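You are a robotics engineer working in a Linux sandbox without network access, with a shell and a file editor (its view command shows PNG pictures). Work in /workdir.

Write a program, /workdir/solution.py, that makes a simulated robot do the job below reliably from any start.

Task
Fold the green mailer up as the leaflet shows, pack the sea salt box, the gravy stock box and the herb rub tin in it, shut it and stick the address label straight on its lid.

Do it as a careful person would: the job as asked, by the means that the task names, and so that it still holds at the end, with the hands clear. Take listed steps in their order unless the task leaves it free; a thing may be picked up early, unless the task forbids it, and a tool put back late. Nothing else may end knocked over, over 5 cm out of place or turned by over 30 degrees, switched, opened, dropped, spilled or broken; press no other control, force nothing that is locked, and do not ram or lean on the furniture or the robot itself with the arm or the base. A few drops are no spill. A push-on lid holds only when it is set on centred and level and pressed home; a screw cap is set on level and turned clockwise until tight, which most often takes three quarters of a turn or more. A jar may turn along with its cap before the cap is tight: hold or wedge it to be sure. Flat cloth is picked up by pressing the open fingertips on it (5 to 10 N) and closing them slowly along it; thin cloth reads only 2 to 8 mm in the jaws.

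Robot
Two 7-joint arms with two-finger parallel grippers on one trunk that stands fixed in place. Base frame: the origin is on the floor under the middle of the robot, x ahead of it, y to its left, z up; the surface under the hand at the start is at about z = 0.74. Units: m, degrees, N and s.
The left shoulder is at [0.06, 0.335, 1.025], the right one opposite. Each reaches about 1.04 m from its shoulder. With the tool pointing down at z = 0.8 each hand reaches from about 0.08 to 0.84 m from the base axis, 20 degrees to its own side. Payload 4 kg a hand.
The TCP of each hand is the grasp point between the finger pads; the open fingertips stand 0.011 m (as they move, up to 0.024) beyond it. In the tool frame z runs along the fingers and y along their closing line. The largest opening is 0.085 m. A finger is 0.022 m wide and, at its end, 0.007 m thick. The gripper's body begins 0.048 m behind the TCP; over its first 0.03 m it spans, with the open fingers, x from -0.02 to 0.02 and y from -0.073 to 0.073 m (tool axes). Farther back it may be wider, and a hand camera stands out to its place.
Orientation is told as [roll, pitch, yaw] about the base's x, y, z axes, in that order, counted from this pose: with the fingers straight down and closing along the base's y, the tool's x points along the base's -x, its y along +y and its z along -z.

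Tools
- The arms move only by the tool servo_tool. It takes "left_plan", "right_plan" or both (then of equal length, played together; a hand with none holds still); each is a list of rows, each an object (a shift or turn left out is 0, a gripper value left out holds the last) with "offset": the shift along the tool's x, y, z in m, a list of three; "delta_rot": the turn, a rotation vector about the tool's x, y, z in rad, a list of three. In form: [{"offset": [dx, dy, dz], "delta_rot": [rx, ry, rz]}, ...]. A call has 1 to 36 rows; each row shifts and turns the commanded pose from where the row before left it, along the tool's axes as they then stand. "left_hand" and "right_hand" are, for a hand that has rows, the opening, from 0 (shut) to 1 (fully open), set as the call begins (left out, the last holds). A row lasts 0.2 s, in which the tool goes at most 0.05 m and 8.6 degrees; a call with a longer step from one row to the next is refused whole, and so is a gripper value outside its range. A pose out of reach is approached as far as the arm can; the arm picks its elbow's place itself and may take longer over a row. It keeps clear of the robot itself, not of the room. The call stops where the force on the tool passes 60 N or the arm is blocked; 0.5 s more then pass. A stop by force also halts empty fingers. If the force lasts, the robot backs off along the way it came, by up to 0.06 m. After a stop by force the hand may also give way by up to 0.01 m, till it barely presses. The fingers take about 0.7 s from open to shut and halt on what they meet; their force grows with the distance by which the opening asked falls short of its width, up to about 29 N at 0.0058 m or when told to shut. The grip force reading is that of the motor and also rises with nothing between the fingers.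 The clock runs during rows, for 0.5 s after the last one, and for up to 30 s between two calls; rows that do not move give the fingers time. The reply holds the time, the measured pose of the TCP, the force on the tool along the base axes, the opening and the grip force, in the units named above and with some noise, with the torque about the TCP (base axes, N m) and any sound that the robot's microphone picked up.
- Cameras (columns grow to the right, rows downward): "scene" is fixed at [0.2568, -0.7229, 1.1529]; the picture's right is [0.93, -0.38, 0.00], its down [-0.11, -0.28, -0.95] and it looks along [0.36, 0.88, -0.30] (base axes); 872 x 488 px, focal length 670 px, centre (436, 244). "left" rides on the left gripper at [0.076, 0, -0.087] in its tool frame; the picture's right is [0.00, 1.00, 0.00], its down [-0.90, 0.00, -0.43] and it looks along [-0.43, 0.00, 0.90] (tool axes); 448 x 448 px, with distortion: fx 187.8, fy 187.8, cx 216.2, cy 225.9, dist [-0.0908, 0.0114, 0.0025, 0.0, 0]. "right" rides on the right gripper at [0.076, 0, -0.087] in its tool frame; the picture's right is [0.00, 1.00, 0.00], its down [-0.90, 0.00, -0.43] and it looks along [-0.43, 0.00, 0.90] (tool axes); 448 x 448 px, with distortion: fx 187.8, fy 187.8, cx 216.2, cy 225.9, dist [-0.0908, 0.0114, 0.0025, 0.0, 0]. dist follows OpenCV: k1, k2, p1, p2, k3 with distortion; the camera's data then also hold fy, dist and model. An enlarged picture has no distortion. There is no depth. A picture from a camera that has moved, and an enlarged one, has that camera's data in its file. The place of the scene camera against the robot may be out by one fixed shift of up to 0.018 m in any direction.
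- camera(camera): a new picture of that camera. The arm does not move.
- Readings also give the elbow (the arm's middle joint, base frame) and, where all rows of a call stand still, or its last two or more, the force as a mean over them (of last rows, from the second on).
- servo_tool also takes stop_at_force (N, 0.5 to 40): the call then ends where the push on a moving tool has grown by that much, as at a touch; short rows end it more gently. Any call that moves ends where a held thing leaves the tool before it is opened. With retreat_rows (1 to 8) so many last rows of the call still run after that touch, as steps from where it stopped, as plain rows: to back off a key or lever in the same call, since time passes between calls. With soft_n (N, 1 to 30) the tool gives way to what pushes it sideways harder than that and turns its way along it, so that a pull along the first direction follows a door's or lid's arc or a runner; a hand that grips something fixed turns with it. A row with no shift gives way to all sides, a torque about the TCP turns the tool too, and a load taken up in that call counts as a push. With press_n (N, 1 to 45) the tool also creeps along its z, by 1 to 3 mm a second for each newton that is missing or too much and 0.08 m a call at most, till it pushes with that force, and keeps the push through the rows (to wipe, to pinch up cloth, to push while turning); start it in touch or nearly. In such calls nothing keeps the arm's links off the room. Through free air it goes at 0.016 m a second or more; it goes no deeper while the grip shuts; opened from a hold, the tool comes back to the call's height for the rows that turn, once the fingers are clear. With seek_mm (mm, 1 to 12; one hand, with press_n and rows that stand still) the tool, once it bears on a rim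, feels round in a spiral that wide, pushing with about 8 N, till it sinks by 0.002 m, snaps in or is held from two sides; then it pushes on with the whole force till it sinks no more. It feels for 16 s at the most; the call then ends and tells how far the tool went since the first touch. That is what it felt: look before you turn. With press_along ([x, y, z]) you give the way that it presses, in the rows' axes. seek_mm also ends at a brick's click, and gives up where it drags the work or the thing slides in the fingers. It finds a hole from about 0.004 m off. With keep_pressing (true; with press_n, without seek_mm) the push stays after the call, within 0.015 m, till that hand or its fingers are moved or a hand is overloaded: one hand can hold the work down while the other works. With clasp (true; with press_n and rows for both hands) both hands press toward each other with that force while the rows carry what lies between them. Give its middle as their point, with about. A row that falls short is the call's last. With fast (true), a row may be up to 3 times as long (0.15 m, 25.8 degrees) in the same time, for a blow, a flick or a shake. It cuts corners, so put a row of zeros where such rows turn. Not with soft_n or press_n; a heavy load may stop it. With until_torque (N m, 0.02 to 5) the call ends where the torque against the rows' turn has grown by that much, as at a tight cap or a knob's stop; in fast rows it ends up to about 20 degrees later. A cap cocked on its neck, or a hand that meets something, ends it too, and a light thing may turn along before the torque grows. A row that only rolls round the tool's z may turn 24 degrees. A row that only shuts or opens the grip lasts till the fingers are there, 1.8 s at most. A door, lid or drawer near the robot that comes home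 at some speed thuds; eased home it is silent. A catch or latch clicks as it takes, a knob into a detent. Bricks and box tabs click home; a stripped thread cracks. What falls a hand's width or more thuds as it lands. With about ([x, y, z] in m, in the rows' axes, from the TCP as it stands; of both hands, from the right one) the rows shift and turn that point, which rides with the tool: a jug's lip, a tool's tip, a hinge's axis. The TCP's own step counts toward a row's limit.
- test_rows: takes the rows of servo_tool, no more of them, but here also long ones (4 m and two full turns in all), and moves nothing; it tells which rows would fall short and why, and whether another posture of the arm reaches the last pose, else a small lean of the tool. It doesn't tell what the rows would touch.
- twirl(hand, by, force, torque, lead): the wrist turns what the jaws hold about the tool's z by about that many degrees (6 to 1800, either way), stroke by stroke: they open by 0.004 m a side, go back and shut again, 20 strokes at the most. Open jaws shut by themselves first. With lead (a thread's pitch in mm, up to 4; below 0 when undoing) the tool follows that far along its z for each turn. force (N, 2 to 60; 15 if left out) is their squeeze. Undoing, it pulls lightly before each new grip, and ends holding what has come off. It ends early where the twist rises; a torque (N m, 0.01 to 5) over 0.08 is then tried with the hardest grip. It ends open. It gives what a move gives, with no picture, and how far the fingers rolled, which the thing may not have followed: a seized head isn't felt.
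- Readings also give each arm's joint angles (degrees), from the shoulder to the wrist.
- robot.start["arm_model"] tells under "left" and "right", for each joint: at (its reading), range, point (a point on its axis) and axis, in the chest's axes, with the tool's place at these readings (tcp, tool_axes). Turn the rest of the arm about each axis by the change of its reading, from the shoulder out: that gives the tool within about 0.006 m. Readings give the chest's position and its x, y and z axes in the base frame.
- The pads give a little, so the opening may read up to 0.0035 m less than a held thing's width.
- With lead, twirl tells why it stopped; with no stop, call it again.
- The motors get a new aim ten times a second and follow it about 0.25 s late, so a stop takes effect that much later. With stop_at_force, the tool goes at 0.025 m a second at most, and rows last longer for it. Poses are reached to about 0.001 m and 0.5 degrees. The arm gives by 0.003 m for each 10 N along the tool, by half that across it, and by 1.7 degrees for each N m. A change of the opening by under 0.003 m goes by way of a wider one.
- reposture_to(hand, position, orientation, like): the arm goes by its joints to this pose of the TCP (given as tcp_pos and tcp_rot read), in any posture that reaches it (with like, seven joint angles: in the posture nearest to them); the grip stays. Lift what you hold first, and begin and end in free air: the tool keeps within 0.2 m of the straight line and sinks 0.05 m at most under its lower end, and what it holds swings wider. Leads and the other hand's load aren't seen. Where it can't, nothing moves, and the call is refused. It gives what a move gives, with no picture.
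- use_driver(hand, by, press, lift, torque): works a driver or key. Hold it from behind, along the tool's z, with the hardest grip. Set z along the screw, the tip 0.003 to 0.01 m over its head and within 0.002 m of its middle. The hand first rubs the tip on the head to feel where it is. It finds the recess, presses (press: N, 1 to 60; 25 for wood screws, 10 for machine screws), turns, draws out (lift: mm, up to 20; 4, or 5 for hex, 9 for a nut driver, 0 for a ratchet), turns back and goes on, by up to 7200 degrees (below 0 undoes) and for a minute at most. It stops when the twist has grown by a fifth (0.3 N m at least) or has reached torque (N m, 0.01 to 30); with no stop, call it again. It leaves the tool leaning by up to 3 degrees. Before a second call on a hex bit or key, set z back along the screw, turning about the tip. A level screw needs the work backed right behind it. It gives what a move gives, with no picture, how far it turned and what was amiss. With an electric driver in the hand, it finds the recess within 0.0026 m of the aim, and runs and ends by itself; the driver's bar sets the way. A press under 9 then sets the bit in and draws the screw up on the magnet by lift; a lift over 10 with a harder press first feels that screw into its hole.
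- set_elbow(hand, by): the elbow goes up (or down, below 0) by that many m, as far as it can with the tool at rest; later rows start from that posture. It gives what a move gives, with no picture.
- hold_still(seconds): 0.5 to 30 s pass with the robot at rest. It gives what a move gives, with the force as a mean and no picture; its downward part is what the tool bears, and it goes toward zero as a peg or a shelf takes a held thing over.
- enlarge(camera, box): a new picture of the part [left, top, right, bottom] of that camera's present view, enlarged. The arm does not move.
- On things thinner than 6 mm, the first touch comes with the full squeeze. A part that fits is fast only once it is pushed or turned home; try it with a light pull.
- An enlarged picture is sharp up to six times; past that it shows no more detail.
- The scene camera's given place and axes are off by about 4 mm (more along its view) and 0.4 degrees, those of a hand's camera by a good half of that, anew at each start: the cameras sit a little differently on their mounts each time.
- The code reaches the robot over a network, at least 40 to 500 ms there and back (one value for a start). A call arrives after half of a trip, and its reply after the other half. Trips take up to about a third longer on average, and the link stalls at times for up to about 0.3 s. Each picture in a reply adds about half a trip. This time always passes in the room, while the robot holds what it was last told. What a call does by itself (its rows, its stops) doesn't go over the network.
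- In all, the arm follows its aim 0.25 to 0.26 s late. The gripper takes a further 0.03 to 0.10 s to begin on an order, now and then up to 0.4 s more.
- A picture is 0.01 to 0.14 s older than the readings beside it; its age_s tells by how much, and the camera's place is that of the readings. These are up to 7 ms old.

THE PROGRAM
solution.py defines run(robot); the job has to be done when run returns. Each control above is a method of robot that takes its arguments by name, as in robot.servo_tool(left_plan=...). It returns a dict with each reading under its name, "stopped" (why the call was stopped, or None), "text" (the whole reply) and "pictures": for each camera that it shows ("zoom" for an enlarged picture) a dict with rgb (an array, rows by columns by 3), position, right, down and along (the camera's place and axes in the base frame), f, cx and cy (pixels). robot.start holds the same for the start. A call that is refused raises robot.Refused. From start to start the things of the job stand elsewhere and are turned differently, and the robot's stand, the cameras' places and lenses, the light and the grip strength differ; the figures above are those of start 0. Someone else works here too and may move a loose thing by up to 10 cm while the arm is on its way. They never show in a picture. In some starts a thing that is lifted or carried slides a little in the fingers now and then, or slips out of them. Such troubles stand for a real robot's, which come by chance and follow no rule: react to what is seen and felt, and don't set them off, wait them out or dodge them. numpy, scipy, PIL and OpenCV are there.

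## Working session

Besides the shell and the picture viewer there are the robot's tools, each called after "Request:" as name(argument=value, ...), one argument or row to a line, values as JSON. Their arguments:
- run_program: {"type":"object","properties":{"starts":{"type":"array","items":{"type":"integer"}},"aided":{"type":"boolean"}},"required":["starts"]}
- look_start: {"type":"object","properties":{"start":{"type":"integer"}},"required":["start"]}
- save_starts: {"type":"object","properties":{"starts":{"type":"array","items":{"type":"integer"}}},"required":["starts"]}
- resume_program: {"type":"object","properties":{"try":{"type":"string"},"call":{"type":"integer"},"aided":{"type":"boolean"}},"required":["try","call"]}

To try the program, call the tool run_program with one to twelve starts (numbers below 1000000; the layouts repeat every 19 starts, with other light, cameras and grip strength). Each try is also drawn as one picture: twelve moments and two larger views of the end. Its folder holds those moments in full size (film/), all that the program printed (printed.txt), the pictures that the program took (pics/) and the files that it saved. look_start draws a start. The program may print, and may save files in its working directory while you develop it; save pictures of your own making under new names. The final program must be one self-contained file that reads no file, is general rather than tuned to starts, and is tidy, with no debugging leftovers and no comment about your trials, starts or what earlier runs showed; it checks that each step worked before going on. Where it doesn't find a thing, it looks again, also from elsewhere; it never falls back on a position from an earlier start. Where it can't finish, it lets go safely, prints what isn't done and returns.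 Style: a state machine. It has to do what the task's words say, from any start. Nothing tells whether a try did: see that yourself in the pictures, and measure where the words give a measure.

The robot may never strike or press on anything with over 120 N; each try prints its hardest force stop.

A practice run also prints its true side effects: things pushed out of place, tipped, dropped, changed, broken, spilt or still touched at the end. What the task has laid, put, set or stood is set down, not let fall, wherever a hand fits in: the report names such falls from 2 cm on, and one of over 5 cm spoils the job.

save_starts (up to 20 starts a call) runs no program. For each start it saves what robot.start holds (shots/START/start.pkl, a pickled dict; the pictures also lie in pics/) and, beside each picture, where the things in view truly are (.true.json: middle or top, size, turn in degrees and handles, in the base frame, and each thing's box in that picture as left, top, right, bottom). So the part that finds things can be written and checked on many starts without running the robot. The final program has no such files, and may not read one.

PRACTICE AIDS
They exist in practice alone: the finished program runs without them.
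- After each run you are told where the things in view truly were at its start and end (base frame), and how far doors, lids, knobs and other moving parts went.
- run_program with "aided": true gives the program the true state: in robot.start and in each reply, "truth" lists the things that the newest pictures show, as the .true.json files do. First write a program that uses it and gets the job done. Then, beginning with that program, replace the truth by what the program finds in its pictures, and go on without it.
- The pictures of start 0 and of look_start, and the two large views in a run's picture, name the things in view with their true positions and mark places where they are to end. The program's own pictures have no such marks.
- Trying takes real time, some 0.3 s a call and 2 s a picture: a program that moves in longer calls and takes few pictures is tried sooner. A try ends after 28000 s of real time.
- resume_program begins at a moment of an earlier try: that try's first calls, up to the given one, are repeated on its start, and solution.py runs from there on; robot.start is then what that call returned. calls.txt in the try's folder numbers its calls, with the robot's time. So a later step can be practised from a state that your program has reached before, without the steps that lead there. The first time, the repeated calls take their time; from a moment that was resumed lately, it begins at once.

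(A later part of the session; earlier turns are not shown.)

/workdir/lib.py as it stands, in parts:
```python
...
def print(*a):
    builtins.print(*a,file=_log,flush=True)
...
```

Request:
run_program(
  starts=[5,13,1,18,9,17],
  aided=true,
)

```text
start 5: the program ran to its end; ended at 769 s after 496 calls; force stops 0; side effects: none; picture: runs/064_start5/film.png
truly, at the start (base frame, m): green mailer middle [0.585, 0.111, 0.741], turned 117.0 degrees; sea salt box middle [0.405, 0.52, 0.749], turned 82.0 degrees; green mailer inside top [0.581, 0.11, 0.743], turned 117.0 degrees; gravy stock box middle [0.425, 0.409, 0.748], turned 94.0 degrees; herb rub tin middle [0.538, 0.444, 0.749], turned 37.0 degrees; address label middle [0.494, -0.283, 0.815], turned -63.0 degrees; green mailer tuck flap middle [0.336, -0.016, 0.741], turned to -0.0 degrees (shut 90.0, open 0.0); green mailer lid middle [0.416, 0.025, 0.741], turned to -0.0 degrees (shut 90.0, open 0.0); green mailer left lid wing middle [0.468, -0.077, 0.741], turned to 0.0 degrees (shut 90.0, open 0.0); green mailer right lid wing middle [0.364, 0.127, 0.741], turned to 0.0 degrees (shut 90.0, open 0.0); green mailer back wall middle [0.5, 0.068, 0.741], turned to -0.0 degrees (shut 90.0, open 0.0); green mailer left back ear middle [0.556, -0.04, 0.741], turned to 0.0 degrees (shut 90.0, open 0.0); green mailer right back ear middle [0.446, 0.177, 0.741], turned to 0.0 degrees (shut 90.0, open 0.0); green mailer right inner wall middle [0.487, 0.302, 0.741], turned to 0.0 degrees (shut 90.0, open 0.0); green mailer right wall top middle [0.505, 0.267, 0.741], turned to 0.0 degrees (shut 90.0, open 0.0); label feeder middle [0.527, -0.266, 0.777], turned -63.0 degrees
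truly, at the end (base frame, m): green mailer middle [0.44, 0.122, 0.741], turned -88.0 degrees; herb rub tin middle [0.463, 0.072, 0.752], turned 131.0 degrees; address label middle [0.446, 0.093, 0.814], turned -90.0 degrees; green mailer left wall top middle [0.437, 0.217, 0.815], turned to 79.2 degrees (shut 90.0, open 0.0); green mailer left lid wing middle [0.439, 0.21, 0.785], turned to 89.2 degrees (shut 90.0, open 0.0); green mailer left inner wall middle [0.437, 0.214, 0.78], turned to 100.2 degrees (shut 90.0, open 0.0); green mailer left outer wall middle [0.437, 0.221, 0.778], turned to 89.7 degrees (shut 90.0, open 0.0); green mailer lid middle [0.441, 0.122, 0.812], turned to 91.4 degrees (shut 90.0, open 0.0); label feeder middle [0.527, -0.266, 0.777], turned -63.0 degrees; green mailer right wall top middle [0.443, 0.027, 0.815], turned to 82.7 degrees (shut 90.0, open 0.0); green mailer back wall middle [0.499, 0.124, 0.778], turned to 90.9 degrees (shut 90.0, open 0.0); green mailer right outer wall middle [0.443, 0.024, 0.778], turned to 89.7 degrees (shut 90.0, open 0.0); green mailer right back ear middle [0.475, 0.028, 0.776], turned to 89.5 degrees (shut 90.0, open 0.0); green mailer right lid wing middle [0.445, 0.035, 0.785], turned to 89.2 degrees (shut 90.0, open 0.0); green mailer right inner wall middle [0.443, 0.031, 0.779], turned to 96.7 degrees (shut 90.0, open 0.0); green mailer tuck flap middle [0.384, 0.12, 0.777], turned to 88.3 degrees (shut 90.0, open 0.0)
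truly, parts that move: green mailer tuck flap turns from 90 (shut) to 0 (open) degrees: -0 at the start, -0 to 116.6 on the way, 88.3 at the end; green mailer lid turns from 90 (shut) to 0 (open) degrees: -0 at the start, -19.4 to 91.4 on the way, 91.4 at the end; green mailer left lid wing turns from 90 (shut) to 0 (open) degrees: 0 at the start, -10.1 to 172 on the way, 89.2 at the end; green mailer right lid wing turns from 90 (shut) to 0 (open) degrees: 0 at the start, 0 to 172 on the way, 89.2 at the end; green mailer back wall turns from 90 (shut) to 0 (open) degrees: -0 at the start, -0 to 162.1 on the way, 90.9 at the end; green mailer left back ear turns from 90 (shut) to 0 (open) degrees: 0 at the start, -74.6 to 153.2 on the way, 89.5 at the end; green mailer right back ear turns from 90 (shut) to 0 (open) degrees: 0 at the start, -74.6 to 166.5 on the way, 89.5 at the end; green mailer right inner wall turns from 90 (shut) to 0 (open) degrees: 0 at the start, 0 to 113.6 on the way, 96.7 at the end
Could not pack the gravy stock box: the gravy stock box slipped out of the hand.
The mailer is folded, packed, shut and labelled.

start 13: the program ran to its end; ended at 807 s after 454 calls; force stops 0; side effects: none; picture: runs/064_start13/film.png
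truly, at the start (base frame, m): green mailer middle [0.424, 0.156, 0.741], turned -104.0 degrees; sea salt box middle [0.6, 0.41, 0.749], turned -17.0 degrees; green mailer inside top [0.428, 0.155, 0.743], turned -104.0 degrees; gravy stock box middle [0.607, 0.312, 0.748], turned 93.0 degrees; herb rub tin middle [0.51, 0.481, 0.749], turned -93.0 degrees; address label middle [0.596, -0.207, 0.815], turned -67.0 degrees; green mailer right inner wall middle [0.374, -0.052, 0.741], turned to 0.0 degrees (shut 90.0, open 0.0); green mailer right wall top middle [0.383, -0.014, 0.741], turned to 0.0 degrees (shut 90.0, open 0.0); green mailer right outer wall middle [0.392, 0.025, 0.741], turned to -0.0 degrees (shut 90.0, open 0.0); green mailer right front ear middle [0.304, 0.06, 0.741], turned to -0.0 degrees (shut 90.0, open 0.0); green mailer right back ear middle [0.487, 0.016, 0.741], turned to 0.0 degrees (shut 90.0, open 0.0); green mailer left inner wall middle [0.474, 0.364, 0.741], turned to 0.0 degrees (shut 90.0, open 0.0); green mailer left wall top middle [0.465, 0.326, 0.741], turned to 0.0 degrees (shut 90.0, open 0.0); green mailer left outer wall middle [0.455, 0.287, 0.741], turned to -0.0 degrees (shut 90.0, open 0.0); green mailer right lid wing middle [0.581, 0.001, 0.741], turned to 0.0 degrees (shut 90.0, open 0.0); green mailer front wall middle [0.331, 0.178, 0.741], turned to -0.0 degrees (shut 90.0, open 0.0)
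truly, at the end (base frame, m): green mailer middle [0.393, 0.152, 0.741], turned -87.0 degrees; address label middle [0.399, 0.123, 0.814], turned -88.0 degrees; green mailer left wall top middle [0.389, 0.247, 0.815], turned to 89.6 degrees (shut 90.0, open 0.0); green mailer lid middle [0.394, 0.152, 0.812], turned to 91.4 degrees (shut 90.0, open 0.0); green mailer left lid wing middle [0.391, 0.239, 0.785], turned to 89.8 degrees (shut 90.0, open 0.0); green mailer left outer wall middle [0.389, 0.25, 0.778], turned to 89.6 degrees (shut 90.0, open 0.0); green mailer left inner wall middle [0.389, 0.243, 0.779], turned to 89.9 degrees (shut 90.0, open 0.0); green mailer back wall middle [0.451, 0.155, 0.778], turned to 91.0 degrees (shut 90.0, open 0.0); label feeder middle [0.63, -0.193, 0.777], turned -67.0 degrees; green mailer right wall top middle [0.397, 0.057, 0.814], turned to 90.4 degrees (shut 90.0, open 0.0); green mailer tuck flap middle [0.337, 0.149, 0.777], turned to 88.3 degrees (shut 90.0, open 0.0); green mailer front wall middle [0.334, 0.149, 0.778], turned to 89.2 degrees (shut 90.0, open 0.0); green mailer right lid wing middle [0.399, 0.065, 0.785], turned to 89.2 degrees (shut 90.0, open 0.0); green mailer right outer wall middle [0.398, 0.054, 0.778], turned to 89.6 degrees (shut 90.0, open 0.0); green mailer right inner wall middle [0.397, 0.061, 0.779], turned to 89.0 degrees (shut 90.0, open 0.0); green mailer right front ear middle [0.364, 0.055, 0.777], turned to 89.5 degrees (shut 90.0, open 0.0)
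truly, parts that move: green mailer right inner wall turns from 90 (shut) to 0 (open) degrees: 0 at the start, 0 to 97.5 on the way, 89 at the end; green mailer right wall top turns from 90 (shut) to 0 (open) degrees: 0 at the start, 0 to 99.8 on the way, 90.4 at the end; green mailer right outer wall turns from 90 (shut) to 0 (open) degrees: -0 at the start, -0 to 90.3 on the way, 89.6 at the end; green mailer right front ear turns from 90 (shut) to 0 (open) degrees: -0 at the start, -37.3 to 164.8 on the way, 89.5 at the end; green mailer right back ear turns from 90 (shut) to 0 (open) degrees: 0 at the start, -75.7 to 169.5 on the way, 89.5 at the end; green mailer left inner wall turns from 90 (shut) to 0 (open) degrees: 0 at the start, 0 to 114.7 on the way, 89.9 at the end; green mailer left wall top turns from 90 (shut) to 0 (open) degrees: 0 at the start, -0.5 to 100.2 on the way, 89.6 at the end; green mailer left outer wall turns from 90 (shut) to 0 (open) degrees: -0 at the start, -0 to 90.5 on the way, 89.6 at the end
Could not peel the label: the label does not peel off.
The mailer is folded, packed, shut and labelled.

start 1: the program ran to its end; ended at 869 s after 463 calls; force stops 0; side effects: none; picture: runs/064_start1/film.png
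truly, at the start (base frame, m): green mailer middle [0.569, 0.026, 0.741], turned -122.0 degrees; sea salt box middle [0.58, 0.273, 0.749], turned 98.0 degrees; green mailer inside top [0.573, 0.024, 0.743], turned -122.0 degrees; gravy stock box middle [0.56, 0.386, 0.748], turned 72.0 degrees; herb rub tin middle [0.879, 0.314, 0.749], turned 19.0 degrees; address label middle [0.599, -0.37, 0.815], turned -56.0 degrees; green mailer right wall top middle [0.477, -0.123, 0.741], turned to 0.0 degrees (shut 90.0, open 0.0); green mailer right outer wall middle [0.498, -0.089, 0.741], turned to -0.0 degrees (shut 90.0, open 0.0); green mailer right back ear middle [0.585, -0.127, 0.741], turned to 0.0 degrees (shut 90.0, open 0.0); green mailer right inner wall middle [0.456, -0.156, 0.741], turned to 0.0 degrees (shut 90.0, open 0.0); green mailer right lid wing middle [0.67, -0.171, 0.741], turned to 0.0 degrees (shut 90.0, open 0.0); green mailer right front ear middle [0.425, -0.028, 0.741], turned to -0.0 degrees (shut 90.0, open 0.0); green mailer left front ear middle [0.553, 0.178, 0.741], turned to -0.0 degrees (shut 90.0, open 0.0); label feeder middle [0.629, -0.349, 0.777], turned -56.0 degrees; green mailer back wall middle [0.65, -0.025, 0.741], turned to -0.0 degrees (shut 90.0, open 0.0); green mailer lid middle [0.73, -0.074, 0.741], turned to -0.0 degrees (shut 90.0, open 0.0)
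truly, at the end (base frame, m): address label middle [0.575, 0.064, 0.814], turned -93.0 degrees; green mailer left wall top middle [0.573, 0.191, 0.815], turned to 79.4 degrees (shut 90.0, open 0.0); green mailer left front ear middle [0.537, 0.192, 0.779], turned to 89.5 degrees (shut 90.0, open 0.0); green mailer left lid wing middle [0.575, 0.183, 0.785], turned to 89.2 degrees (shut 90.0, open 0.0); green mailer right wall top middle [0.571, 0.001, 0.814], turned to 90.7 degrees (shut 90.0, open 0.0); green mailer left outer wall middle [0.573, 0.195, 0.778], turned to 89.7 degrees (shut 90.0, open 0.0); green mailer left inner wall middle [0.573, 0.187, 0.78], turned to 100.0 degrees (shut 90.0, open 0.0); green mailer lid middle [0.573, 0.096, 0.812], turned to 91.5 degrees (shut 90.0, open 0.0); green mailer right front ear middle [0.535, 0.001, 0.779], turned to 89.5 degrees (shut 90.0, open 0.0); green mailer right outer wall middle [0.571, -0.002, 0.778], turned to 89.6 degrees (shut 90.0, open 0.0); green mailer right lid wing middle [0.573, 0.01, 0.785], turned to 92.6 degrees (shut 90.0, open 0.0); green mailer front wall middle [0.51, 0.097, 0.778], turned to 84.3 degrees (shut 90.0, open 0.0); green mailer tuck flap middle [0.516, 0.097, 0.777], turned to 88.0 degrees (shut 90.0, open 0.0); green mailer right inner wall middle [0.571, 0.005, 0.778], turned to 88.8 degrees (shut 90.0, open 0.0); green mailer back wall middle [0.631, 0.095, 0.778], turned to 90.8 degrees (shut 90.0, open 0.0); label feeder middle [0.629, -0.349, 0.777], turned -56.0 degrees
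truly, parts that move: green mailer right wall top turns from 90 (shut) to 0 (open) degrees: 0 at the start, 0 to 100.1 on the way, 90.7 at the end; green mailer right outer wall turns from 90 (shut) to 0 (open) degrees: -0 at the start, -0 to 90.3 on the way, 89.6 at the end; green mailer right back ear turns from 90 (shut) to 0 (open) degrees: 0 at the start, -76.1 to 165.4 on the way, 89.5 at the end; green mailer right inner wall turns from 90 (shut) to 0 (open) degrees: 0 at the start, 0 to 109.8 on the way, 88.8 at the end; green mailer right lid wing turns from 90 (shut) to 0 (open) degrees: 0 at the start, 0 to 172 on the way, 92.6 at the end; green mailer right front ear turns from 90 (shut) to 0 (open) degrees: -0 at the start, -43 to 167.3 on the way, 89.5 at the end; green mailer left front ear turns from 90 (shut) to 0 (open) degrees: -0 at the start, -43 to 170.8 on the way, 89.5 at the end; green mailer back wall turns from 90 (shut) to 0 (open) degrees: -0 at the start, -0 to 162.2 on the way, 90.8 at the end
The mailer is folded, packed, shut and labelled.

start 18: the program ran to its end; ended at 654 s after 395 calls; force stops 0; side effects: none; picture: runs/064_start18/film.png
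truly, at the start (base frame, m): green mailer middle [0.43, 0.027, 0.741], turned -79.0 degrees; sea salt box middle [0.586, 0.306, 0.749], turned 106.0 degrees; green mailer inside top [0.434, 0.028, 0.743], turned -79.0 degrees; gravy stock box middle [0.355, 0.345, 0.748], turned -8.0 degrees; herb rub tin middle [0.443, 0.452, 0.749], turned 105.0 degrees; address label middle [0.554, -0.369, 0.815], turned -98.0 degrees; green mailer left lid wing middle [0.595, 0.174, 0.741], turned to 0.0 degrees (shut 90.0, open 0.0); green mailer left back ear middle [0.5, 0.164, 0.741], turned to 0.0 degrees (shut 90.0, open 0.0); green mailer left inner wall middle [0.39, 0.238, 0.741], turned to 0.0 degrees (shut 90.0, open 0.0); green mailer left wall top middle [0.398, 0.199, 0.741], turned to 0.0 degrees (shut 90.0, open 0.0); green mailer right outer wall middle [0.455, -0.106, 0.741], turned to -0.0 degrees (shut 90.0, open 0.0); green mailer right wall top middle [0.462, -0.145, 0.741], turned to 0.0 degrees (shut 90.0, open 0.0); green mailer left outer wall middle [0.405, 0.16, 0.741], turned to -0.0 degrees (shut 90.0, open 0.0); green mailer right front ear middle [0.36, -0.11, 0.741], turned to -0.0 degrees (shut 90.0, open 0.0); green mailer right inner wall middle [0.469, -0.183, 0.741], turned to 0.0 degrees (shut 90.0, open 0.0); green mailer right back ear middle [0.545, -0.075, 0.741], turned to 0.0 degrees (shut 90.0, open 0.0)
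truly, at the end (base frame, m): green mailer middle [0.389, -0.002, 0.741], turned -89.0 degrees; address label middle [0.554, -0.369, 0.815], turned -98.0 degrees; green mailer left wall top middle [0.386, 0.093, 0.815], turned to 83.7 degrees (shut 90.0, open 0.0); green mailer left outer wall middle [0.386, 0.097, 0.778], turned to 89.7 degrees (shut 90.0, open 0.0); label feeder middle [0.591, -0.375, 0.777], turned -98.0 degrees; green mailer lid middle [0.389, -0.002, 0.812], turned to 91.2 degrees (shut 90.0, open 0.0); green mailer front wall middle [0.329, -0.003, 0.778], turned to 89.3 degrees (shut 90.0, open 0.0); green mailer tuck flap middle [0.332, -0.003, 0.777], turned to 88.4 degrees (shut 90.0, open 0.0); green mailer back wall middle [0.447, 0.0, 0.778], turned to 91.0 degrees (shut 90.0, open 0.0); green mailer right wall top middle [0.391, -0.097, 0.815], turned to 84.5 degrees (shut 90.0, open 0.0); green mailer right outer wall middle [0.391, -0.1, 0.778], turned to 89.6 degrees (shut 90.0, open 0.0); green mailer right inner wall middle [0.391, -0.093, 0.779], turned to 94.9 degrees (shut 90.0, open 0.0)
truly, parts that move: green mailer left lid wing turns from 90 (shut) to 0 (open) degrees: 0 at the start, -8.6 to 171.9 on the way, 89.2 at the end; green mailer left back ear turns from 90 (shut) to 0 (open) degrees: 0 at the start, -64.3 to 166 on the way, 89.5 at the end; green mailer left inner wall turns from 90 (shut) to 0 (open) degrees: 0 at the start, 0 to 110.7 on the way, 95.7 at the end; green mailer left wall top turns from 90 (shut) to 0 (open) degrees: 0 at the start, -0.5 to 99.8 on the way, 83.7 at the end; green mailer right outer wall turns from 90 (shut) to 0 (open) degrees: -0 at the start, -0 to 90.3 on the way, 89.6 at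 the end; green mailer right wall top turns from 90 (shut) to 0 (open) degrees: 0 at the start, 0 to 100 on the way, 84.5 at the end; green mailer left outer wall turns from 90 (shut) to 0 (open) degrees: -0 at the start, -0.2 to 90.3 on the way, 89.7 at the end; green mailer right front ear turns from 90 (shut) to 0 (open) degrees: -0 at the start, -48.2 to 169.1 on the way, 89.5 at the end
Could not peel the label: the label has moved.
Could not peel the label: the label has moved.
Not done: peel the label; lay the label on the lid; press the label down.

start 9: the program ran to its end; ended at 806 s after 415 calls; force stops 0; side effects: none; picture: runs/064_start9/film.png
truly, at the start (base frame, m): green mailer middle [0.529, 0.019, 0.741], turned -128.0 degrees; sea salt box middle [0.426, 0.298, 0.749], turned 66.0 degrees; green mailer inside top [0.532, 0.016, 0.743], turned -128.0 degrees; gravy stock box middle [0.422, 0.401, 0.748], turned -75.0 degrees; herb rub tin middle [0.574, 0.435, 0.749], turned -144.0 degrees; address label middle [0.471, -0.339, 0.815], turned -102.0 degrees; green mailer right front ear middle [0.379, -0.018, 0.741], turned to -0.0 degrees (shut 90.0, open 0.0); green mailer right outer wall middle [0.445, -0.087, 0.741], turned to -0.0 degrees (shut 90.0, open 0.0); green mailer right wall top middle [0.42, -0.118, 0.741], turned to 0.0 degrees (shut 90.0, open 0.0); green mailer right inner wall middle [0.396, -0.149, 0.741], turned to 0.0 degrees (shut 90.0, open 0.0); green mailer front wall middle [0.454, 0.078, 0.741], turned to 0.0 degrees (shut 90.0, open 0.0); green mailer left front ear middle [0.53, 0.173, 0.741], turned to -0.0 degrees (shut 90.0, open 0.0); green mailer right back ear middle [0.527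, -0.135, 0.741], turned to 0.0 degrees (shut 90.0, open 0.0); green mailer left wall top middle [0.637, 0.156, 0.741], turned to 0.0 degrees (shut 90.0, open 0.0); green mailer back wall middle [0.604, -0.04, 0.741], turned to -0.0 degrees (shut 90.0, open 0.0); green mailer left outer wall middle [0.612, 0.125, 0.741], turned to -0.0 degrees (shut 90.0, open 0.0)
truly, at the end (base frame, m): green mailer middle [0.437, 0.027, 0.741], turned -88.0 degrees; address label middle [0.471, -0.339, 0.815], turned -102.0 degrees; label feeder middle [0.508, -0.346, 0.777], turned -102.0 degrees; green mailer left wall top middle [0.434, 0.122, 0.815], turned to 79.5 degrees (shut 90.0, open 0.0); green mailer left outer wall middle [0.433, 0.125, 0.778], turned to 89.7 degrees (shut 90.0, open 0.0); green mailer left inner wall middle [0.434, 0.118, 0.78], turned to 99.9 degrees (shut 90.0, open 0.0); green mailer lid middle [0.438, 0.027, 0.812], turned to 91.2 degrees (shut 90.0, open 0.0); green mailer front wall middle [0.378, 0.024, 0.778], turned to 89.3 degrees (shut 90.0, open 0.0); green mailer tuck flap middle [0.381, 0.024, 0.777], turned to 88.4 degrees (shut 90.0, open 0.0); green mailer back wall middle [0.496, 0.029, 0.778], turned to 91.0 degrees (shut 90.0, open 0.0); green mailer right wall top middle [0.441, -0.068, 0.815], turned to 84.3 degrees (shut 90.0, open 0.0); green mailer right outer wall middle [0.441, -0.072, 0.778], turned to 89.7 degrees (shut 90.0, open 0.0); green mailer right inner wall middle [0.441, -0.065, 0.779], turned to 95.1 degrees (shut 90.0, open 0.0)
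truly, parts that move: green mailer right front ear turns from 90 (shut) to 0 (open) degrees: -0 at the start, -45.7 to 168 on the way, 89.5 at the end; green mailer right outer wall turns from 90 (shut) to 0 (open) degrees: -0 at the start, -0 to 90.3 on the way, 89.7 at the end; green mailer right wall top turns from 90 (shut) to 0 (open) degrees: 0 at the start, 0 to 99.7 on the way, 84.3 at the end; green mailer right inner wall turns from 90 (shut) to 0 (open) degrees: 0 at the start, 0 to 111.1 on the way, 95.1 at the end; green mailer front wall turns from 90 (shut) to 0 (open) degrees: 0 at the start, 0 to 154.1 on the way, 89.3 at the end; green mailer left front ear turns from 90 (shut) to 0 (open) degrees: -0 at the start, -45.7 to 169.8 on the way, 89.5 at the end; green mailer right back ear turns from 90 (shut) to 0 (open) degrees: 0 at the start, -76.2 to 166.7 on the way, 89.5 at the end; green mailer left wall top turns from 90 (shut) to 0 (open) degrees: 0 at the start, -0.5 to 99.7 on the way, 79.5 at the end
Could not peel the label: the label has moved.
Could not peel the label: the label has moved.
Not done: peel the label; lay the label on the lid; press the label down.

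start 17: the program ran to its end; ended at 63 s after 34 calls; force stops 0; side effects: none; picture: runs/064_start17/film.png
truly, at the start (base frame, m): green mailer middle [0.431, -0.027, 0.741], turned -106.0 degrees; sea salt box middle [0.462, 0.327, 0.749], turned 31.0 degrees; green mailer inside top [0.435, -0.028, 0.743], turned -106.0 degrees; gravy stock box middle [0.622, 0.177, 0.748], turned 160.0 degrees; herb rub tin middle [0.685, 0.289, 0.749], turned -159.0 degrees; address label middle [0.591, -0.462, 0.815], turned -80.0 degrees; green mailer right back ear middle [0.489, -0.17, 0.741], turned to 0.0 degrees (shut 90.0, open 0.0); green mailer right lid wing middle [0.582, -0.189, 0.741], turned to 0.0 degrees (shut 90.0, open 0.0); green mailer right outer wall middle [0.394, -0.157, 0.741], turned to -0.0 degrees (shut 90.0, open 0.0); green mailer right wall top middle [0.383, -0.195, 0.741], turned to 0.0 degrees (shut 90.0, open 0.0); green mailer right inner wall middle [0.373, -0.233, 0.741], turned to 0.0 degrees (shut 90.0, open 0.0); green mailer back wall middle [0.523, -0.053, 0.741], turned to -0.0 degrees (shut 90.0, open 0.0); green mailer lid middle [0.614, -0.079, 0.741], turned to -0.0 degrees (shut 90.0, open 0.0); green mailer left inner wall middle [0.49, 0.179, 0.741], turned to 0.0 degrees (shut 90.0, open 0.0); green mailer left wall top middle [0.479, 0.141, 0.741], turned to 0.0 degrees (shut 90.0, open 0.0); green mailer tuck flap middle [0.7, -0.104, 0.741], turned to -0.0 degrees (shut 90.0, open 0.0)
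truly, at the end (base frame, m): green mailer middle [0.431, -0.027, 0.741], turned -106.0 degrees; sea salt box middle [0.462, 0.327, 0.749], turned 31.0 degrees; green mailer inside top [0.435, -0.028, 0.743], turned -106.0 degrees; gravy stock box middle [0.622, 0.177, 0.748], turned 160.0 degrees; herb rub tin middle [0.685, 0.289, 0.749], turned -159.0 degrees; address label middle [0.591, -0.462, 0.815], turned -80.0 degrees; green mailer left inner wall middle [0.49, 0.179, 0.741], turned to 0.0 degrees (shut 90.0, open 0.0); green mailer left wall top middle [0.479, 0.141, 0.741], turned to 0.0 degrees (shut 90.0, open 0.0); green mailer left outer wall middle [0.468, 0.103, 0.741], turned to -0.0 degrees (shut 90.0, open 0.0); green mailer left front ear middle [0.374, 0.116, 0.741], turned to -0.0 degrees (shut 90.0, open 0.0); green mailer left back ear middle [0.555, 0.064, 0.741], turned to 0.0 degrees (shut 90.0, open 0.0); green mailer right back ear middle [0.489, -0.17, 0.741], turned to 0.0 degrees (shut 90.0, open 0.0); green mailer left lid wing middle [0.645, 0.031, 0.741], turned to 0.0 degrees (shut 90.0, open 0.0); green mailer right lid wing middle [0.582, -0.189, 0.741], turned to 0.0 degrees (shut 90.0, open 0.0); green mailer back wall middle [0.523, -0.053, 0.741], turned to -0.0 degrees (shut 90.0, open 0.0); green mailer right outer wall middle [0.394, -0.157, 0.741], turned to -0.0 degrees (shut 90.0, open 0.0)
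truly, parts that move: green mailer right back ear turns from 90 (shut) to 0 (open) degrees: 0 at the start, 0 to 0 on the way, 0 at the end; green mailer right lid wing turns from 90 (shut) to 0 (open) degrees: 0 at the start, 0 to 0 on the way, 0 at the end; green mailer right outer wall turns from 90 (shut) to 0 (open) degrees: -0 at the start, -0 to -0 on the way, -0 at the end; green mailer right wall top turns from 90 (shut) to 0 (open) degrees: 0 at the start, 0 to 0 on the way, 0 at the end; green mailer right inner wall turns from 90 (shut) to 0 (open) degrees: 0 at the start, 0 to 0 on the way, 0 at the end; green mailer back wall turns from 90 (shut) to 0 (open) degrees: -0 at the start, -0 to -0 on the way, -0 at the end; green mailer lid turns from 90 (shut) to 0 (open) degrees: -0 at the start, -0 to -0 on the way, -0 at the end; green mailer left inner wall turns from 90 (shut) to 0 (open) degrees: 0 at the start, 0 to 0 on the way, 0 at the end
Could not find the things: the left hand could not reach its aim.
Could not find the things: the left hand could not reach its aim.
Not done: find the things; slide the blank to the table's edge; crease the back wall; crease the front wall; stand the front wall up; stand the back wall up; fold the right ears in; fold the left ears in; raise the left side; lock the left side; raise the right side; lock the right side; pack the sea salt box; pack the herb rub tin; pack the gravy stock box; fold the lid's flaps; shut the lid; bring the mailer within reach of the label; peel the label; lay the label on the lid; press the label down.
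```

```bash
cd /workdir; cp -r src bak/src_064; cat runs/064_start17/log.txt | cut -c1-330; head -12 runs/064_start17/joints.txt; for s in 18 9 13; do awk '/== bring/,0' runs/064_start$s/log.txt | cut -c1-200 | grep -v pressed; done
```

```text
== find the things #0 t0 real0
   >> 11 left hand out of reach, approached as far as the arm can: row 12 (row 12: the arm would meet the other arm; short by 0.005 m and 1.0 degrees)
TROUBLE the left hand could not reach its aim
   at #12 l[-5,59,152] F[0,0,0] o0 [57,43,31,72,-22,71,-114] r[99,100,303] F[0,1,0] o85 [39,24,26,77,-11,82,-13] box[0,0,1] y-0 t0 
== find the things #17 t35 real57
   >> 28 left hand out of reach, approached as far as the arm can: row 12 (row 12: the arm would meet the other arm; short by 0.003 m and 1.0 degrees)
TROUBLE the left hand could not reach its aim
   at #29 l[-4,54,150] F[-1,1,0] o0 [57,43,31,73,-22,71,-114] r[99,100,303] F[0,0,0] o85 [38,24,26,77,-11,82,-13] box[0,0,1] y-0 t0 
1 repos [22,23,37,80,-14,82,-76] 1.41 [-13,33,-48,86,25,72,141] 1.38 find the things
2 repos [22,23,37,80,-14,82,-76] 1.41 [35,33,5,60,-3,88,60] 1.38 find the things
3 servo [23,22,37,80,-13,81,-76] 1.41 [34,33,5,60,-3,88,60] 1.38 find the things
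7 servo [20,19,18,83,-6,79,-2] 1.42 [39,24,26,77,-11,82,-13] 1.41 find the things
10 servo [20,19,18,83,-6,79,-2] 1.42 [39,24,26,77,-11,82,-13] 1.41 find the things
11 servo [57,43,31,72,-22,71,-114] 1.33 [39,24,26,77,-11,82,-13] 1.41 find the things
14 servo [57,43,31,72,-22,71,-114] 1.33 [39,24,26,77,-11,82,-13] 1.41 find the things
15 servo [56,41,32,64,-20,81,-116] 1.34 [38,23,26,76,-12,82,-12] 1.41 find the things
16 servo [31,33,34,77,-19,75,-85] 1.38 [39,24,26,77,-11,82,-13] 1.41 find the things
17 servo [44,32,49,102,-28,59,-134] 1.38 [39,24,26,77,-11,82,-13] 1.41 find the things
18 repos [24,23,39,80,-15,82,-75] 1.41 [39,24,26,77,-11,82,-13] 1.41 find the things
19 repos [24,23,39,80,-15,82,-75] 1.41 [35,33,6,60,-3,88,60] 1.37 find the things
== bring the mailer within reach of the label #348 t588 real954
  loc #353 s0.62 n1 e[-2,0],0.4 moved[-2,0]
  saw addre #353 ('[554,-371,816]', -98, 'box', '[373,159]') ('e', '[0,-2]', np.float64(-0.4)) False
== peel the label #353 t595 real962
  saw addre #358 ('[555,-369,816]', -99, 'box', '[371,159]') ('e', '[1,0]', np.float64(-0.5)) False
  saw addre #361 ('[555,-368,816]', -10, 'box', '[370,159]') ('e', '[1,1]', np.float64(88.4)) False
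TROUBLE the label has moved
   at #362 l[164,123,205] F[0,1,1] o84 [30,41,-13,72,-19,50,-118] r[386,96,75] F[-1,-1,0] o16 [-60,81,-22,81,-43,87,62] box[0,2,1] y-0 t0 B=91 F=89 L=91 T~88 lbe~90 lfe~90 rbe~90 rfe~90 lo=90 lt=84 li
  loc #374 s0.68 n1 e[0,-3],0.5 moved[0,2]
== peel the label #374 t624 real990
  saw addre #379 ('[555,-369,816]', -98, 'box', '[368,157]') ('e', '[1,0]', np.float64(-0.4)) False
  saw addre #382 ('[554,-368,816]', -9, 'box', '[367,156]') ('e', '[0,1]', np.float64(88.7)) False
TROUBLE the label has moved
   at #383 l[160,122,207] F[0,1,0] o84 [29,42,-14,72,-18,50,-118] r[382,92,76] F[0,0,0] o17 [-64,83,-28,81,-38,84,58] box[-3,0,1] y-1 t0 B=91 F=89 L=91 T=88 lbe~90 lfe~90 rbe~90 rfe~90 lo=90 lt=84 li~
  loc #395 s0.68 n1 e[-1,-3],0.5 moved[-3,0]
== bring the mailer within reach of the label #368 t722 real1080
  loc #373 s0.78 n1 e[0,0],0.3~ moved[1,0]
  saw addre #373 ('[473,-339,817]', -101, 'box', '[368,21]') ('e', '[2,0]', np.float64(0.8)) False
== peel the label #373 t730 real1089
  saw addre #378 ('[472,-339,817]', -101, 'box', '[367,20]') ('e', '[1,0]', np.float64(0.7)) False
  saw addre #381 ('[473,-338,816]', -12, 'box', '[366,21]') ('e', '[2,1]', np.float64(-89.6)) False
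TROUBLE the label has moved
   at #382 l[160,-10,207] F[0,-1,-1] o85 [31,31,-13,91,-23,41,-116] r[379,-46,78] F[0,0,1] o16 [-70,78,-18,105,-44,76,79] box[0,0,1] y-0 t0 B=91 F=89 L=91 T=88 lbe~90 lfe~90 rbe~90 rfe~90 lo=90 lt=80 
  loc #394 s0.68 n1 e[0,0],0.4 moved[0,0]
== peel the label #394 t766 real1126
  saw addre #399 ('[473,-338,816]', -101, 'box', '[366,21]') ('e', '[2,1]', np.float64(0.7)) False
  saw addre #402 ('[473,-338,816]', -11, 'box', '[366,21]') ('e', '[2,1]', np.float64(-89.2)) False
TROUBLE the label has moved
   at #403 l[159,-13,206] F[0,0,-1] o85 [31,31,-12,91,-25,41,-114] r[377,-46,76] F[0,0,0] o16 [-72,79,-21,105,-43,73,77] box[0,0,1] y-0 t0 B=91 F=89 L=91 T=88 lbe~90 lfe~90 rbe~90 rfe~90 lo=90 lt=80 l
  loc #415 s0.66 n1 e[0,0],0.4 moved[0,0]
== bring the mailer within reach of the label #371 t673 real1044
  loc #376 s0.69 n1 e[0,1],0.5 moved[0,0] lt81/90 li98/90 rt81/90 ri98/89
  saw addre #376 ('[597,-209,816]', -67, 'box', '[371,187]') ('e', '[1,-2]', np.float64(0.1)) False
== peel the label #376 t680 real1052
  saw addre #381 ('[597,-208,816]', -67, 'box', '[370,188]') ('e', '[1,-1]', np.float64(0.0)) False
  saw addre #384 ('[597,-207,816]', -67, 'box', '[369,187]') ('e', '[1,0]', np.float64(0.2)) False
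   pinched #386 l[162,156,206] F[1,0,0] o85 r[408,161,75] F[0,-1,3] o0
TROUBLE the label does not peel off
   at #388 l[162,156,206] F[0,0,0] o85 [18,36,-2,81,-32,57,-92] r[408,161,78] F[0,-2,0] o0 [-30,89,-22,49,-44,105,46] box[1,0,1] y-1 t0 B=91 F=89 L=91 T~88 lbe~90 lfe~90 rbe~90 rfe~90 lo=90 lt=90 li~9
  loc #400 s0.60 n8 e[2,-2],1.4 moved[1,0] L85/91 lt81/90 rt81/90 ri98/89
== peel the label #400 t719 real1099
  saw addre #405 ('[597,-209,816]', -67, 'box', '[369,180]') ('e', '[1,-2]', np.float64(0.1)) False
  saw addre #408 ('[596,-207,816]', -67, 'box', '[368,180]') ('e', '[0,0]', np.float64(0.4)) False
   pinched #410 l[161,153,208] F[0,-1,0] o85 r[408,154,76] F[-1,0,0] o0
   peeled #412 l[161,153,208] F[0,-1,-1] o85 r[415,134,177] F[0,-1,1] o0
== lay the label on the lid #414 t742 real1128
  loc #419 s0.62 n1 e[1,-1],0.4 moved[-3,-2] lt81/90 li98/90 rt81/90 ri98/89
  hanging 423 [1,-1,27] 2 29
   laid #424 l[-93,2,199] F[0,0,0] o85 r[56,-35,81] F[0,1,0] o0
   let go #428 l[31,6,78] F[-1,-3,18] o0 r[89,-40,89] F[0,0,1] o8
== press the label down #430 t768 real1180
  loc #454 s0.70 n1 e[0,0],-0.4 moved[-1,-1] lt81/90 li98/90 rt81/90 ri98/89
  final label [-1,2,1] -0.9 s0.92 ('[-1,2,0]', -1, 2, '[-2,2]')
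```

View /workdir/runs/064_start5/film.png

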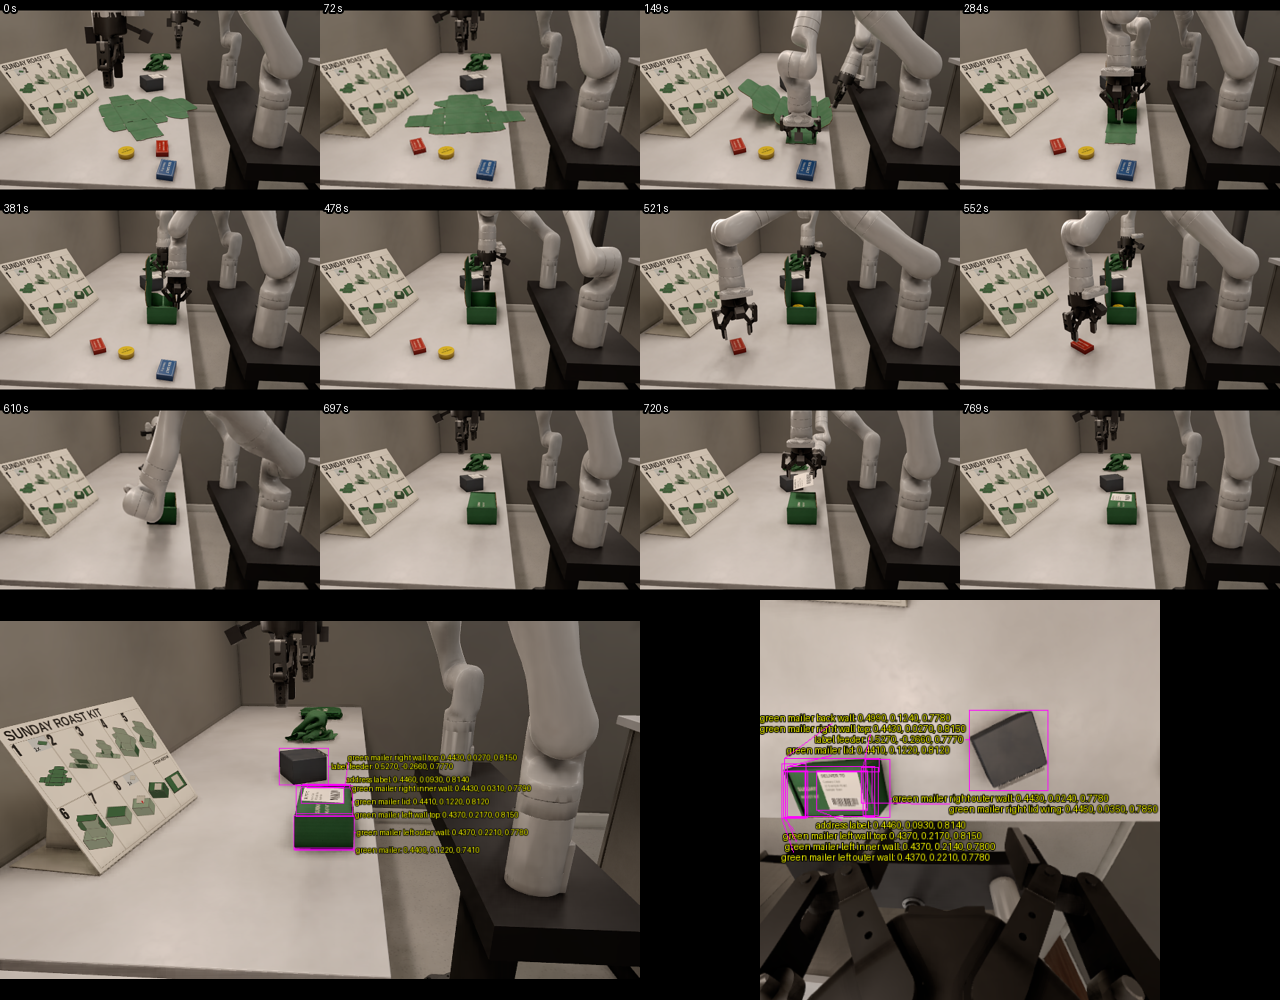

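```bash
cd /workdir; awk '/== pack the gravy/,0' runs/064_start5/log.txt | cut -c1-220 | grep -v pressed; grep -c pressed runs/064_start5/log.txt; grep pressed runs/064_start5/log.txt | awk '{printf "%s %s ",$3,$4}'; echo; grep -H -E '!|FALLBACK|n[2-8] ' runs/064_*/log.txt | cut -c10-170
```

```text
== pack the gravy stock box #319 t514 real799
  saw gravy #324 ('[643,408,740]', 120, 'box', '[-279,211]') ('e', '[0,-2]', np.float64(-0.3)) False
  saw gravy #328 ('[643,408,740]', 120, 'box', '[-279,212]') ('e', '[0,-2]', np.float64(-0.5)) False
   gripped #331 l[-295,204,8] F[0,1,1] o40
   >> 333 stopped in row 9 (left hand): the held thing left the tool; the commanded pose is now the measured one
TROUBLE the gravy stock box slipped out of the hand
   at #334 l[-282,-9,112] F[0,0,0] o0 [35,36,70,118,-42,56,-120] r[240,-20,111] F[0,1,0] o33 [-11,48,-70,104,51,66,106] box[-1,0,1] y0 t0 B~91 F~89 L~-4 lbe~90 lfe~90 rbe=90 rfe=90 lo=90 lt=79 li~100 ro=90 rt=81 ri=98
  loc #346 s0.63 n1 e[-1,0],0.2 moved[-1,0]
== pack the gravy stock box #346 t540 real825
  loc #350 s0.71 n1 e[0,0],-0.0 moved[0,1]
  saw gravy #350 None None ([0.56, 0.404, 0.748], True)
  saw gravy #356 ('[560,404,740]', 142, 'box', '[-277,129]') ('e', '[0,0]', np.float64(-0.6)) False
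  saw gravy #360 ('[560,404,740]', 143, 'box', '[-276,129]') ('e', '[0,0]', np.float64(-0.3)) False
   gripped #363 l[-287,120,10] F[0,1,0] o40
  loc #368 s0.69 n1 e[-1,0],-0.0 moved[0,0]
   down #371 l[2,-11,16] F[0,0,0] o40
  loc #378 s0.70 n1 e[0,0],-0.0 moved[0,1]
  saw gravy #378 ('[458,120,743]', 1, 'box', '[3,17]') ('e', '[16,-1]', np.float64(-1.2)) False
== fold the lid's flaps #379 t573 real863
   rim held #382 l[-281,-29,135] F[0,0,-1] o85 r[88,-30,77] F[2,-3,13] o0
  loc #385 s0.67 n1 e[0,-1],-0.2 moved[0,0]
   tuck taken #390 l[-62,66,222] F[1,0,1] o3 r[88,-29,77] F[1,-2,12] o0
   rolled #391 l[-63,33,176] F[-1,-2,2] o3 r[88,-29,77] F[1,-1,11] o0
   borne #398 l[-62,37,207] F[-1,0,10] o3 r[200,30,310] F[0,0,0] o0
   wing pushed #400 l[-62,37,207] F[-1,2,10] o3 r[38,43,136] F[1,-2,0] o0
   wing folded #401 l[-62,37,207] F[-1,1,10] o3 r[207,17,136] F[0,0,0] o0
   tuck taken #404 l[-62,37,208] F[0,1,11] o3 r[61,35,208] F[1,1,1] o3
   swapped #407 l[-182,36,202] F[0,0,0] o22 r[61,35,208] F[0,1,8] o3
   wing pushed #409 l[-39,43,136] F[0,-2,0] o0 r[61,36,208] F[-2,1,8] o3
   wing folded #410 l[-209,17,136] F[1,0,0] o0 r[61,36,208] F[1,0,8] o3
  loc #413 s0.86 n1 e[-2,-5],0.2 moved[-1,0] L-3/-4 T60/60 lw89/89 rw92/89 FALLBACK
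== shut the lid #413 t641 real976
   rim held #416 l[-92,-31,87] F[-1,1,13] o0 r[62,35,208] F[-2,1,7] o3
   lid 145 #417 l[-92,-31,87] F[-1,1,11] o0 r[62,-63,127] F[2,-5,7] o3
   let go #420 l[-92,-31,87] F[0,1,13] o0 r[182,-30,172] F[0,0,0] o22
   astride #424 l[-92,-31,87] F[0,1,12] o0 r[-1,-22,136] F[0,-1,2] o79
   tucked #427 l[-92,-31,87] F[0,1,12] o0 r[-1,-10,127] F[1,-2,4] o48
   lid 165 #428 l[-92,-31,87] F[0,1,12] o0 r[-1,-26,90] F[0,-3,4] o48
   opened #429 l[-92,-31,87] F[0,1,13] o0 r[0,-39,93] F[1,0,4] o75
   lid 184 #430 r[-1,-43,74] F[2,1,3] o75
  loc #437 s0.75 n1 e[0,-2],-0.1 moved[1,-1] B90/91 L88/91 T88/88 lw90/89 rw90/89
== bring the mailer within reach of the label #437 t690 real1063
  loc #442 s0.72 n1 e[-1,-1],-0.1 moved[-2,0]
  saw addre #442 ('[493,-283,816]', -63, 'box', '[405,41]') ('e', '[-1,0]', np.float64(0.3)) False
== peel the label #442 t696 real1072
  saw addre #447 ('[494,-283,816]', -63, 'box', '[406,41]') ('e', '[0,0]', np.float64(0.4)) False
  saw addre #450 ('[494,-282,816]', -63, 'box', '[405,41]') ('e', '[0,1]', np.float64(0.3)) False
   pinched #452 l[197,7,209] F[0,0,1] o85 r[446,18,77] F[0,1,1] o0
   peeled #454 l[197,7,209] F[0,0,0] o85 r[454,1,176] F[0,0,1] o0
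== lay the label on the lid #456 t713 real1095
  loc #461 s0.64 n1 e[0,-1],-0.4 moved[-1,1]
  hanging 465 [2,0,26] 0 29
   laid #466 l[-93,2,198] F[1,0,-1] o85 r[54,-34,81] F[1,0,4] o0
   let go #470 l[31,5,78] F[1,-1,13] o0 r[88,-40,87] F[0,1,0] o8
== press the label down #472 t736 real1144
  loc #496 s0.73 n1 e[-1,-1],-0.1 moved[-1,0]
  final label [-2,2,1] -1.6 s0.97 ('[-2,3,0]', -2, 2, '[-2,2]')
9
l[30,2,75] F[-1,-1,7] l[30,33,76] F[-2,-3,9] l[-1,33,76] F[-1,-2,9] l[-2,3,75] F[-1,-1,6] l[-1,-28,73] F[-1,-1,6] l[30,-29,73] F[-1,-2,4] l[60,-29,73] F[-1,-1,6] l[60,2,75] F[0,-2,6] l[60,33,76] F[-3,-1,9] 
start1/log.txt:  loc #68 s0.84 n1 e[-1,-1],0.3 moved[-1,1] B37/37 L0/1 T2/0 rw-9/1!
start1/log.txt:  loc #116 s0.86 n1 e[-1,1],0.3 moved[1,0] B93/? lbe-7/-38! rbe-37/-38
start1/log.txt:  loc #237 s0.61 n2 e[0,0],0.5 moved[0,0] rw6/0
start1/log.txt:  loc #364 s0.72 n1 e[-1,-2],0.5 moved[1,-1] L-1/-1 T58/58 lw84/88 rw94/93 rt81/91! ri98/88
start13/log.txt:  loc #400 s0.60 n8 e[2,-2],1.4 moved[1,0] L85/91 lt81/90 rt81/90 ri98/89
start18/log.txt:  loc #89 s0.80 n1 e[0,1],-0.6 moved[1,0] B89/? lbe-3/-33! rbe-34/-33
start18/log.txt:  loc #196 s0.59 n8 e[0,1],-0.4 moved[1,-1]
start5/log.txt:  loc #129 s0.83 n1 e[0,0],-0.2 moved[0,0] B92/? lbe-5/-36! rbe-37/-36
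start5/log.txt:  loc #182 s0.61 n1 e[-1,1],0.1 moved[0,0] B90/84 L11/-4! lfe82/89 lo51/? lt36/45 li21/28
start5/log.txt:  loc #255 s0.64 n2 e[1,-1],-0.2 moved[-2,0]
start5/log.txt:  loc #413 s0.86 n1 e[-2,-5],0.2 moved[-1,0] L-3/-4 T60/60 lw89/89 rw92/89 FALLBACK
start9/log.txt:  loc #307 s0.76 n1 e[0,2],-0.2 moved[2,0] L1/-5 T13/1!
```

```bash
cd /workdir; for s in 5 13 1 18 9; do echo S$s; grep -E 'asked|B[0-9]+/' runs/064_start$s/log.txt | head -14 | sed -E 's/ +/ /g; s/ #[0-9]+//; s/r\[[^]]*\]//; s/ o0//; s/loc.*( B[0-9]+\/[0-9?]+).*/\1/' | tr '\n' ';' | cut -c1-420; echo; grep -E 'click|squeezed|handed' runs/064_start$s/log.txt | sed -E 's/ +/ /g; s/ #[0-9]+//; s/[lr]\[[^]]*\]//g' | tr '\n' ';' | cut -c1-460; echo; done; python3 - <<'E'
import glob,collections
R=collections.OrderedDict()
for f in glob.glob('/workdir/runs/064_*/joints.txt'):
    for l in open(f):
        p=l.split();k=' '.join(p[6:])
        for h,j,e in (('L',p[2],p[3]),('R',p[4],p[5])): R.setdefault((k,h),[]).append(eval(j)+[float(e)])
import numpy as np
for (k,h),v in R.items():
    v=np.array(v);fl=[]
    if v[:,5].min()<12: fl.append(f'J6min {v[:,5].min():.0f}')
    if v[:,5].max()>112: fl.append(f'J6max {v[:,5].max():.0f}')
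    if abs(v[:,6]).max()>165: fl.append(f'J7 {v[:,6].min():.0f}..{v[:,6].max():.0f}')
    if abs(v[:,4]).max()>110: fl.append(f'J5 {v[:,4].min():.0f}..{v[:,4].max():.0f}')
    if v[:,3].max()>138: fl.append(f'J4 {v[:,3].max():.0f}')
    if v[:,7].min()<1.15: fl.append(f'elbow {v[:,7].min():.2f}')
    if fl: print(k,h,*fl)
E
```

```text
S5
  B36/36; asked 155 reached 147  F[2,-8,15]; asked 161 reached 152  F[3,-9,18]; asked 165 reached 156  F[3,-9,20]; asked 161 reached 146  F[5,6,20]; asked 167 reached 151  F[7,3,24]; asked 173 reached 155  F[7,2,28]; asked 179 reached 163  F[8,0,30];  B92/?;  B81/?;  B75/75;  B93/91;  B90/84;  B94/91;

 handed  F[0,-1,12] o41  F[2,4,0] o24; handed  F[-5,0,1] o25  F[5,0,8] o3; squeezed  F[-2,1,6] o9; >> 193 heard: click, click; handed  F[-1,0,14] o3  F[4,0,0] o25; squeezed  F[-3,1,2] o20; >> 249 heard: click, click;

S13
  B37/37; asked 155 reached 149  F[3,-5,14]; asked 161 reached 152  F[3,-7,16]; asked 165 reached 155  F[6,-6,19]; asked 161 reached 146  F[4,5,21]; asked 167 reached 151  F[4,4,24]; asked 173 reached 156  F[7,0,28]; asked 179 reached 163  F[7,-1,28];  B95/?;  B80/?;  B76/77;  B91/92;  B89/91;

 handed  F[0,-2,21] o42  F[1,4,0] o24; handed  F[-5,0,0] o25  F[3,0,10] o3; squeezed  F[3,-2,5] o20; >> 171 heard: click, click; handed  F[-2,-2,17] o3  F[4,0,1] o25; squeezed  F[-1,-1,5] o18; >> 210 heard: click, click;

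S1
  B37/37; asked 155 reached 147  F[2,-8,16]; asked 161 reached 152  F[2,-8,18]; asked 165 reached 155  F[3,-7,18]; asked 161 reached 147  F[3,7,20]; asked 167 reached 151  F[6,2,24]; asked 173 reached 157  F[6,1,26]; asked 178 reached 163  F[7,-2,28];  B93/?;  B81/?;  B78/77;  B91/92;  B96/89;  B90/91;

 handed  F[-1,-4,21] o41  F[3,3,0] o24; handed  F[0,0,1] o25  F[3,0,12] o3; handed  F[-3,-1,0] o25  F[6,0,12] o3; squeezed  F[-2,-1,8] o9; >> 185 heard: click, click; handed  F[-2,0,8] o3  F[1,1,1] o25; handed  F[-3,-1,10] o3  F[4,-1,1] o25; squeezed  F[2,-4,9] o9; >> 231 heard: click, click;

S18
  B37/37; asked 155 reached 148  F[2,-7,18]; asked 161 reached 153  F[4,-8,22]; asked 164 reached 157  F[3,-7,19]; asked 161 reached 148  F[4,7,24]; asked 167 reached 153  F[6,5,28]; asked 173 reached 160  F[6,3,27];  B89/?;  B79/?;  B75/75;  B91/90;  B90/91;

 handed  F[-3,-2,21] o41  F[2,6,0] o24; handed  F[-4,1,0] o25  F[3,-1,10] o3; squeezed  F[-2,-1,6] o16; >> 151 heard: click, click; handed  F[-4,-1,18] o3  F[5,1,0] o25; squeezed  F[2,-1,7] o9; >> 190 heard: click, click;

S9
  B37/38; asked 155 reached 148  F[3,-9,16]; asked 161 reached 152  F[4,-7,20]; asked 165 reached 156  F[3,-7,18]; asked 161 reached 147  F[5,5,24]; asked 167 reached 152  F[8,2,27]; asked 173 reached 160  F[7,0,24]; asked 175 reached 163  F[5,-1,26];  B93/?;  B82/?;  B76/77;  B92/92;  B90/?;

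 handed  F[-3,-3,21] o41  F[3,5,0] o24; handed  F[-4,0,1] o25  F[3,-1,10] o3; squeezed  F[4,0,5] o20; >> 171 heard: click, click; handed  F[-2,-1,15] o3  F[3,0,0] o24; squeezed  F[3,0,6] o9; >> 210 heard: click, click;

slide the blank to the table's edge L J6max 113 J7 -176..14
slide the blank to the table's edge R elbow 1.14
crease the back wall R elbow 1.14
crease the front wall R J6min -31 J5 -28..117 J4 145
stand the front wall up R J6min -23 J4 144
fold the right ears in R J6min -35 J7 115..166 J4 143 elbow 1.04
fold the left ears in L J5 -119..-30 J4 144
fold the left ears in R J6min 4 elbow 1.09
raise the left side L J6min -65 J5 -149..-10
lock the left side L J6min -88 J7 -175..-10 J5 -164..-8
lock the right side R J6min 8 elbow 1.14
pack the sea salt box L J7 -176..-33 elbow 1.13
pack the herb rub tin L J7 -175..-13 elbow 1.09
pack the gravy stock box L J7 -175..-30 J4 139 elbow 1.14
fold the lid's flaps R J5 -118..60
shut the lid L elbow 1.04
shut the lid R elbow 1.13
peel the label R J6max 117 elbow 0.98
lay the label on the lid R J5 -173..-33 J4 144 elbow 1.11
press the label down R J6min -95 J5 -173..9 J4 144
```

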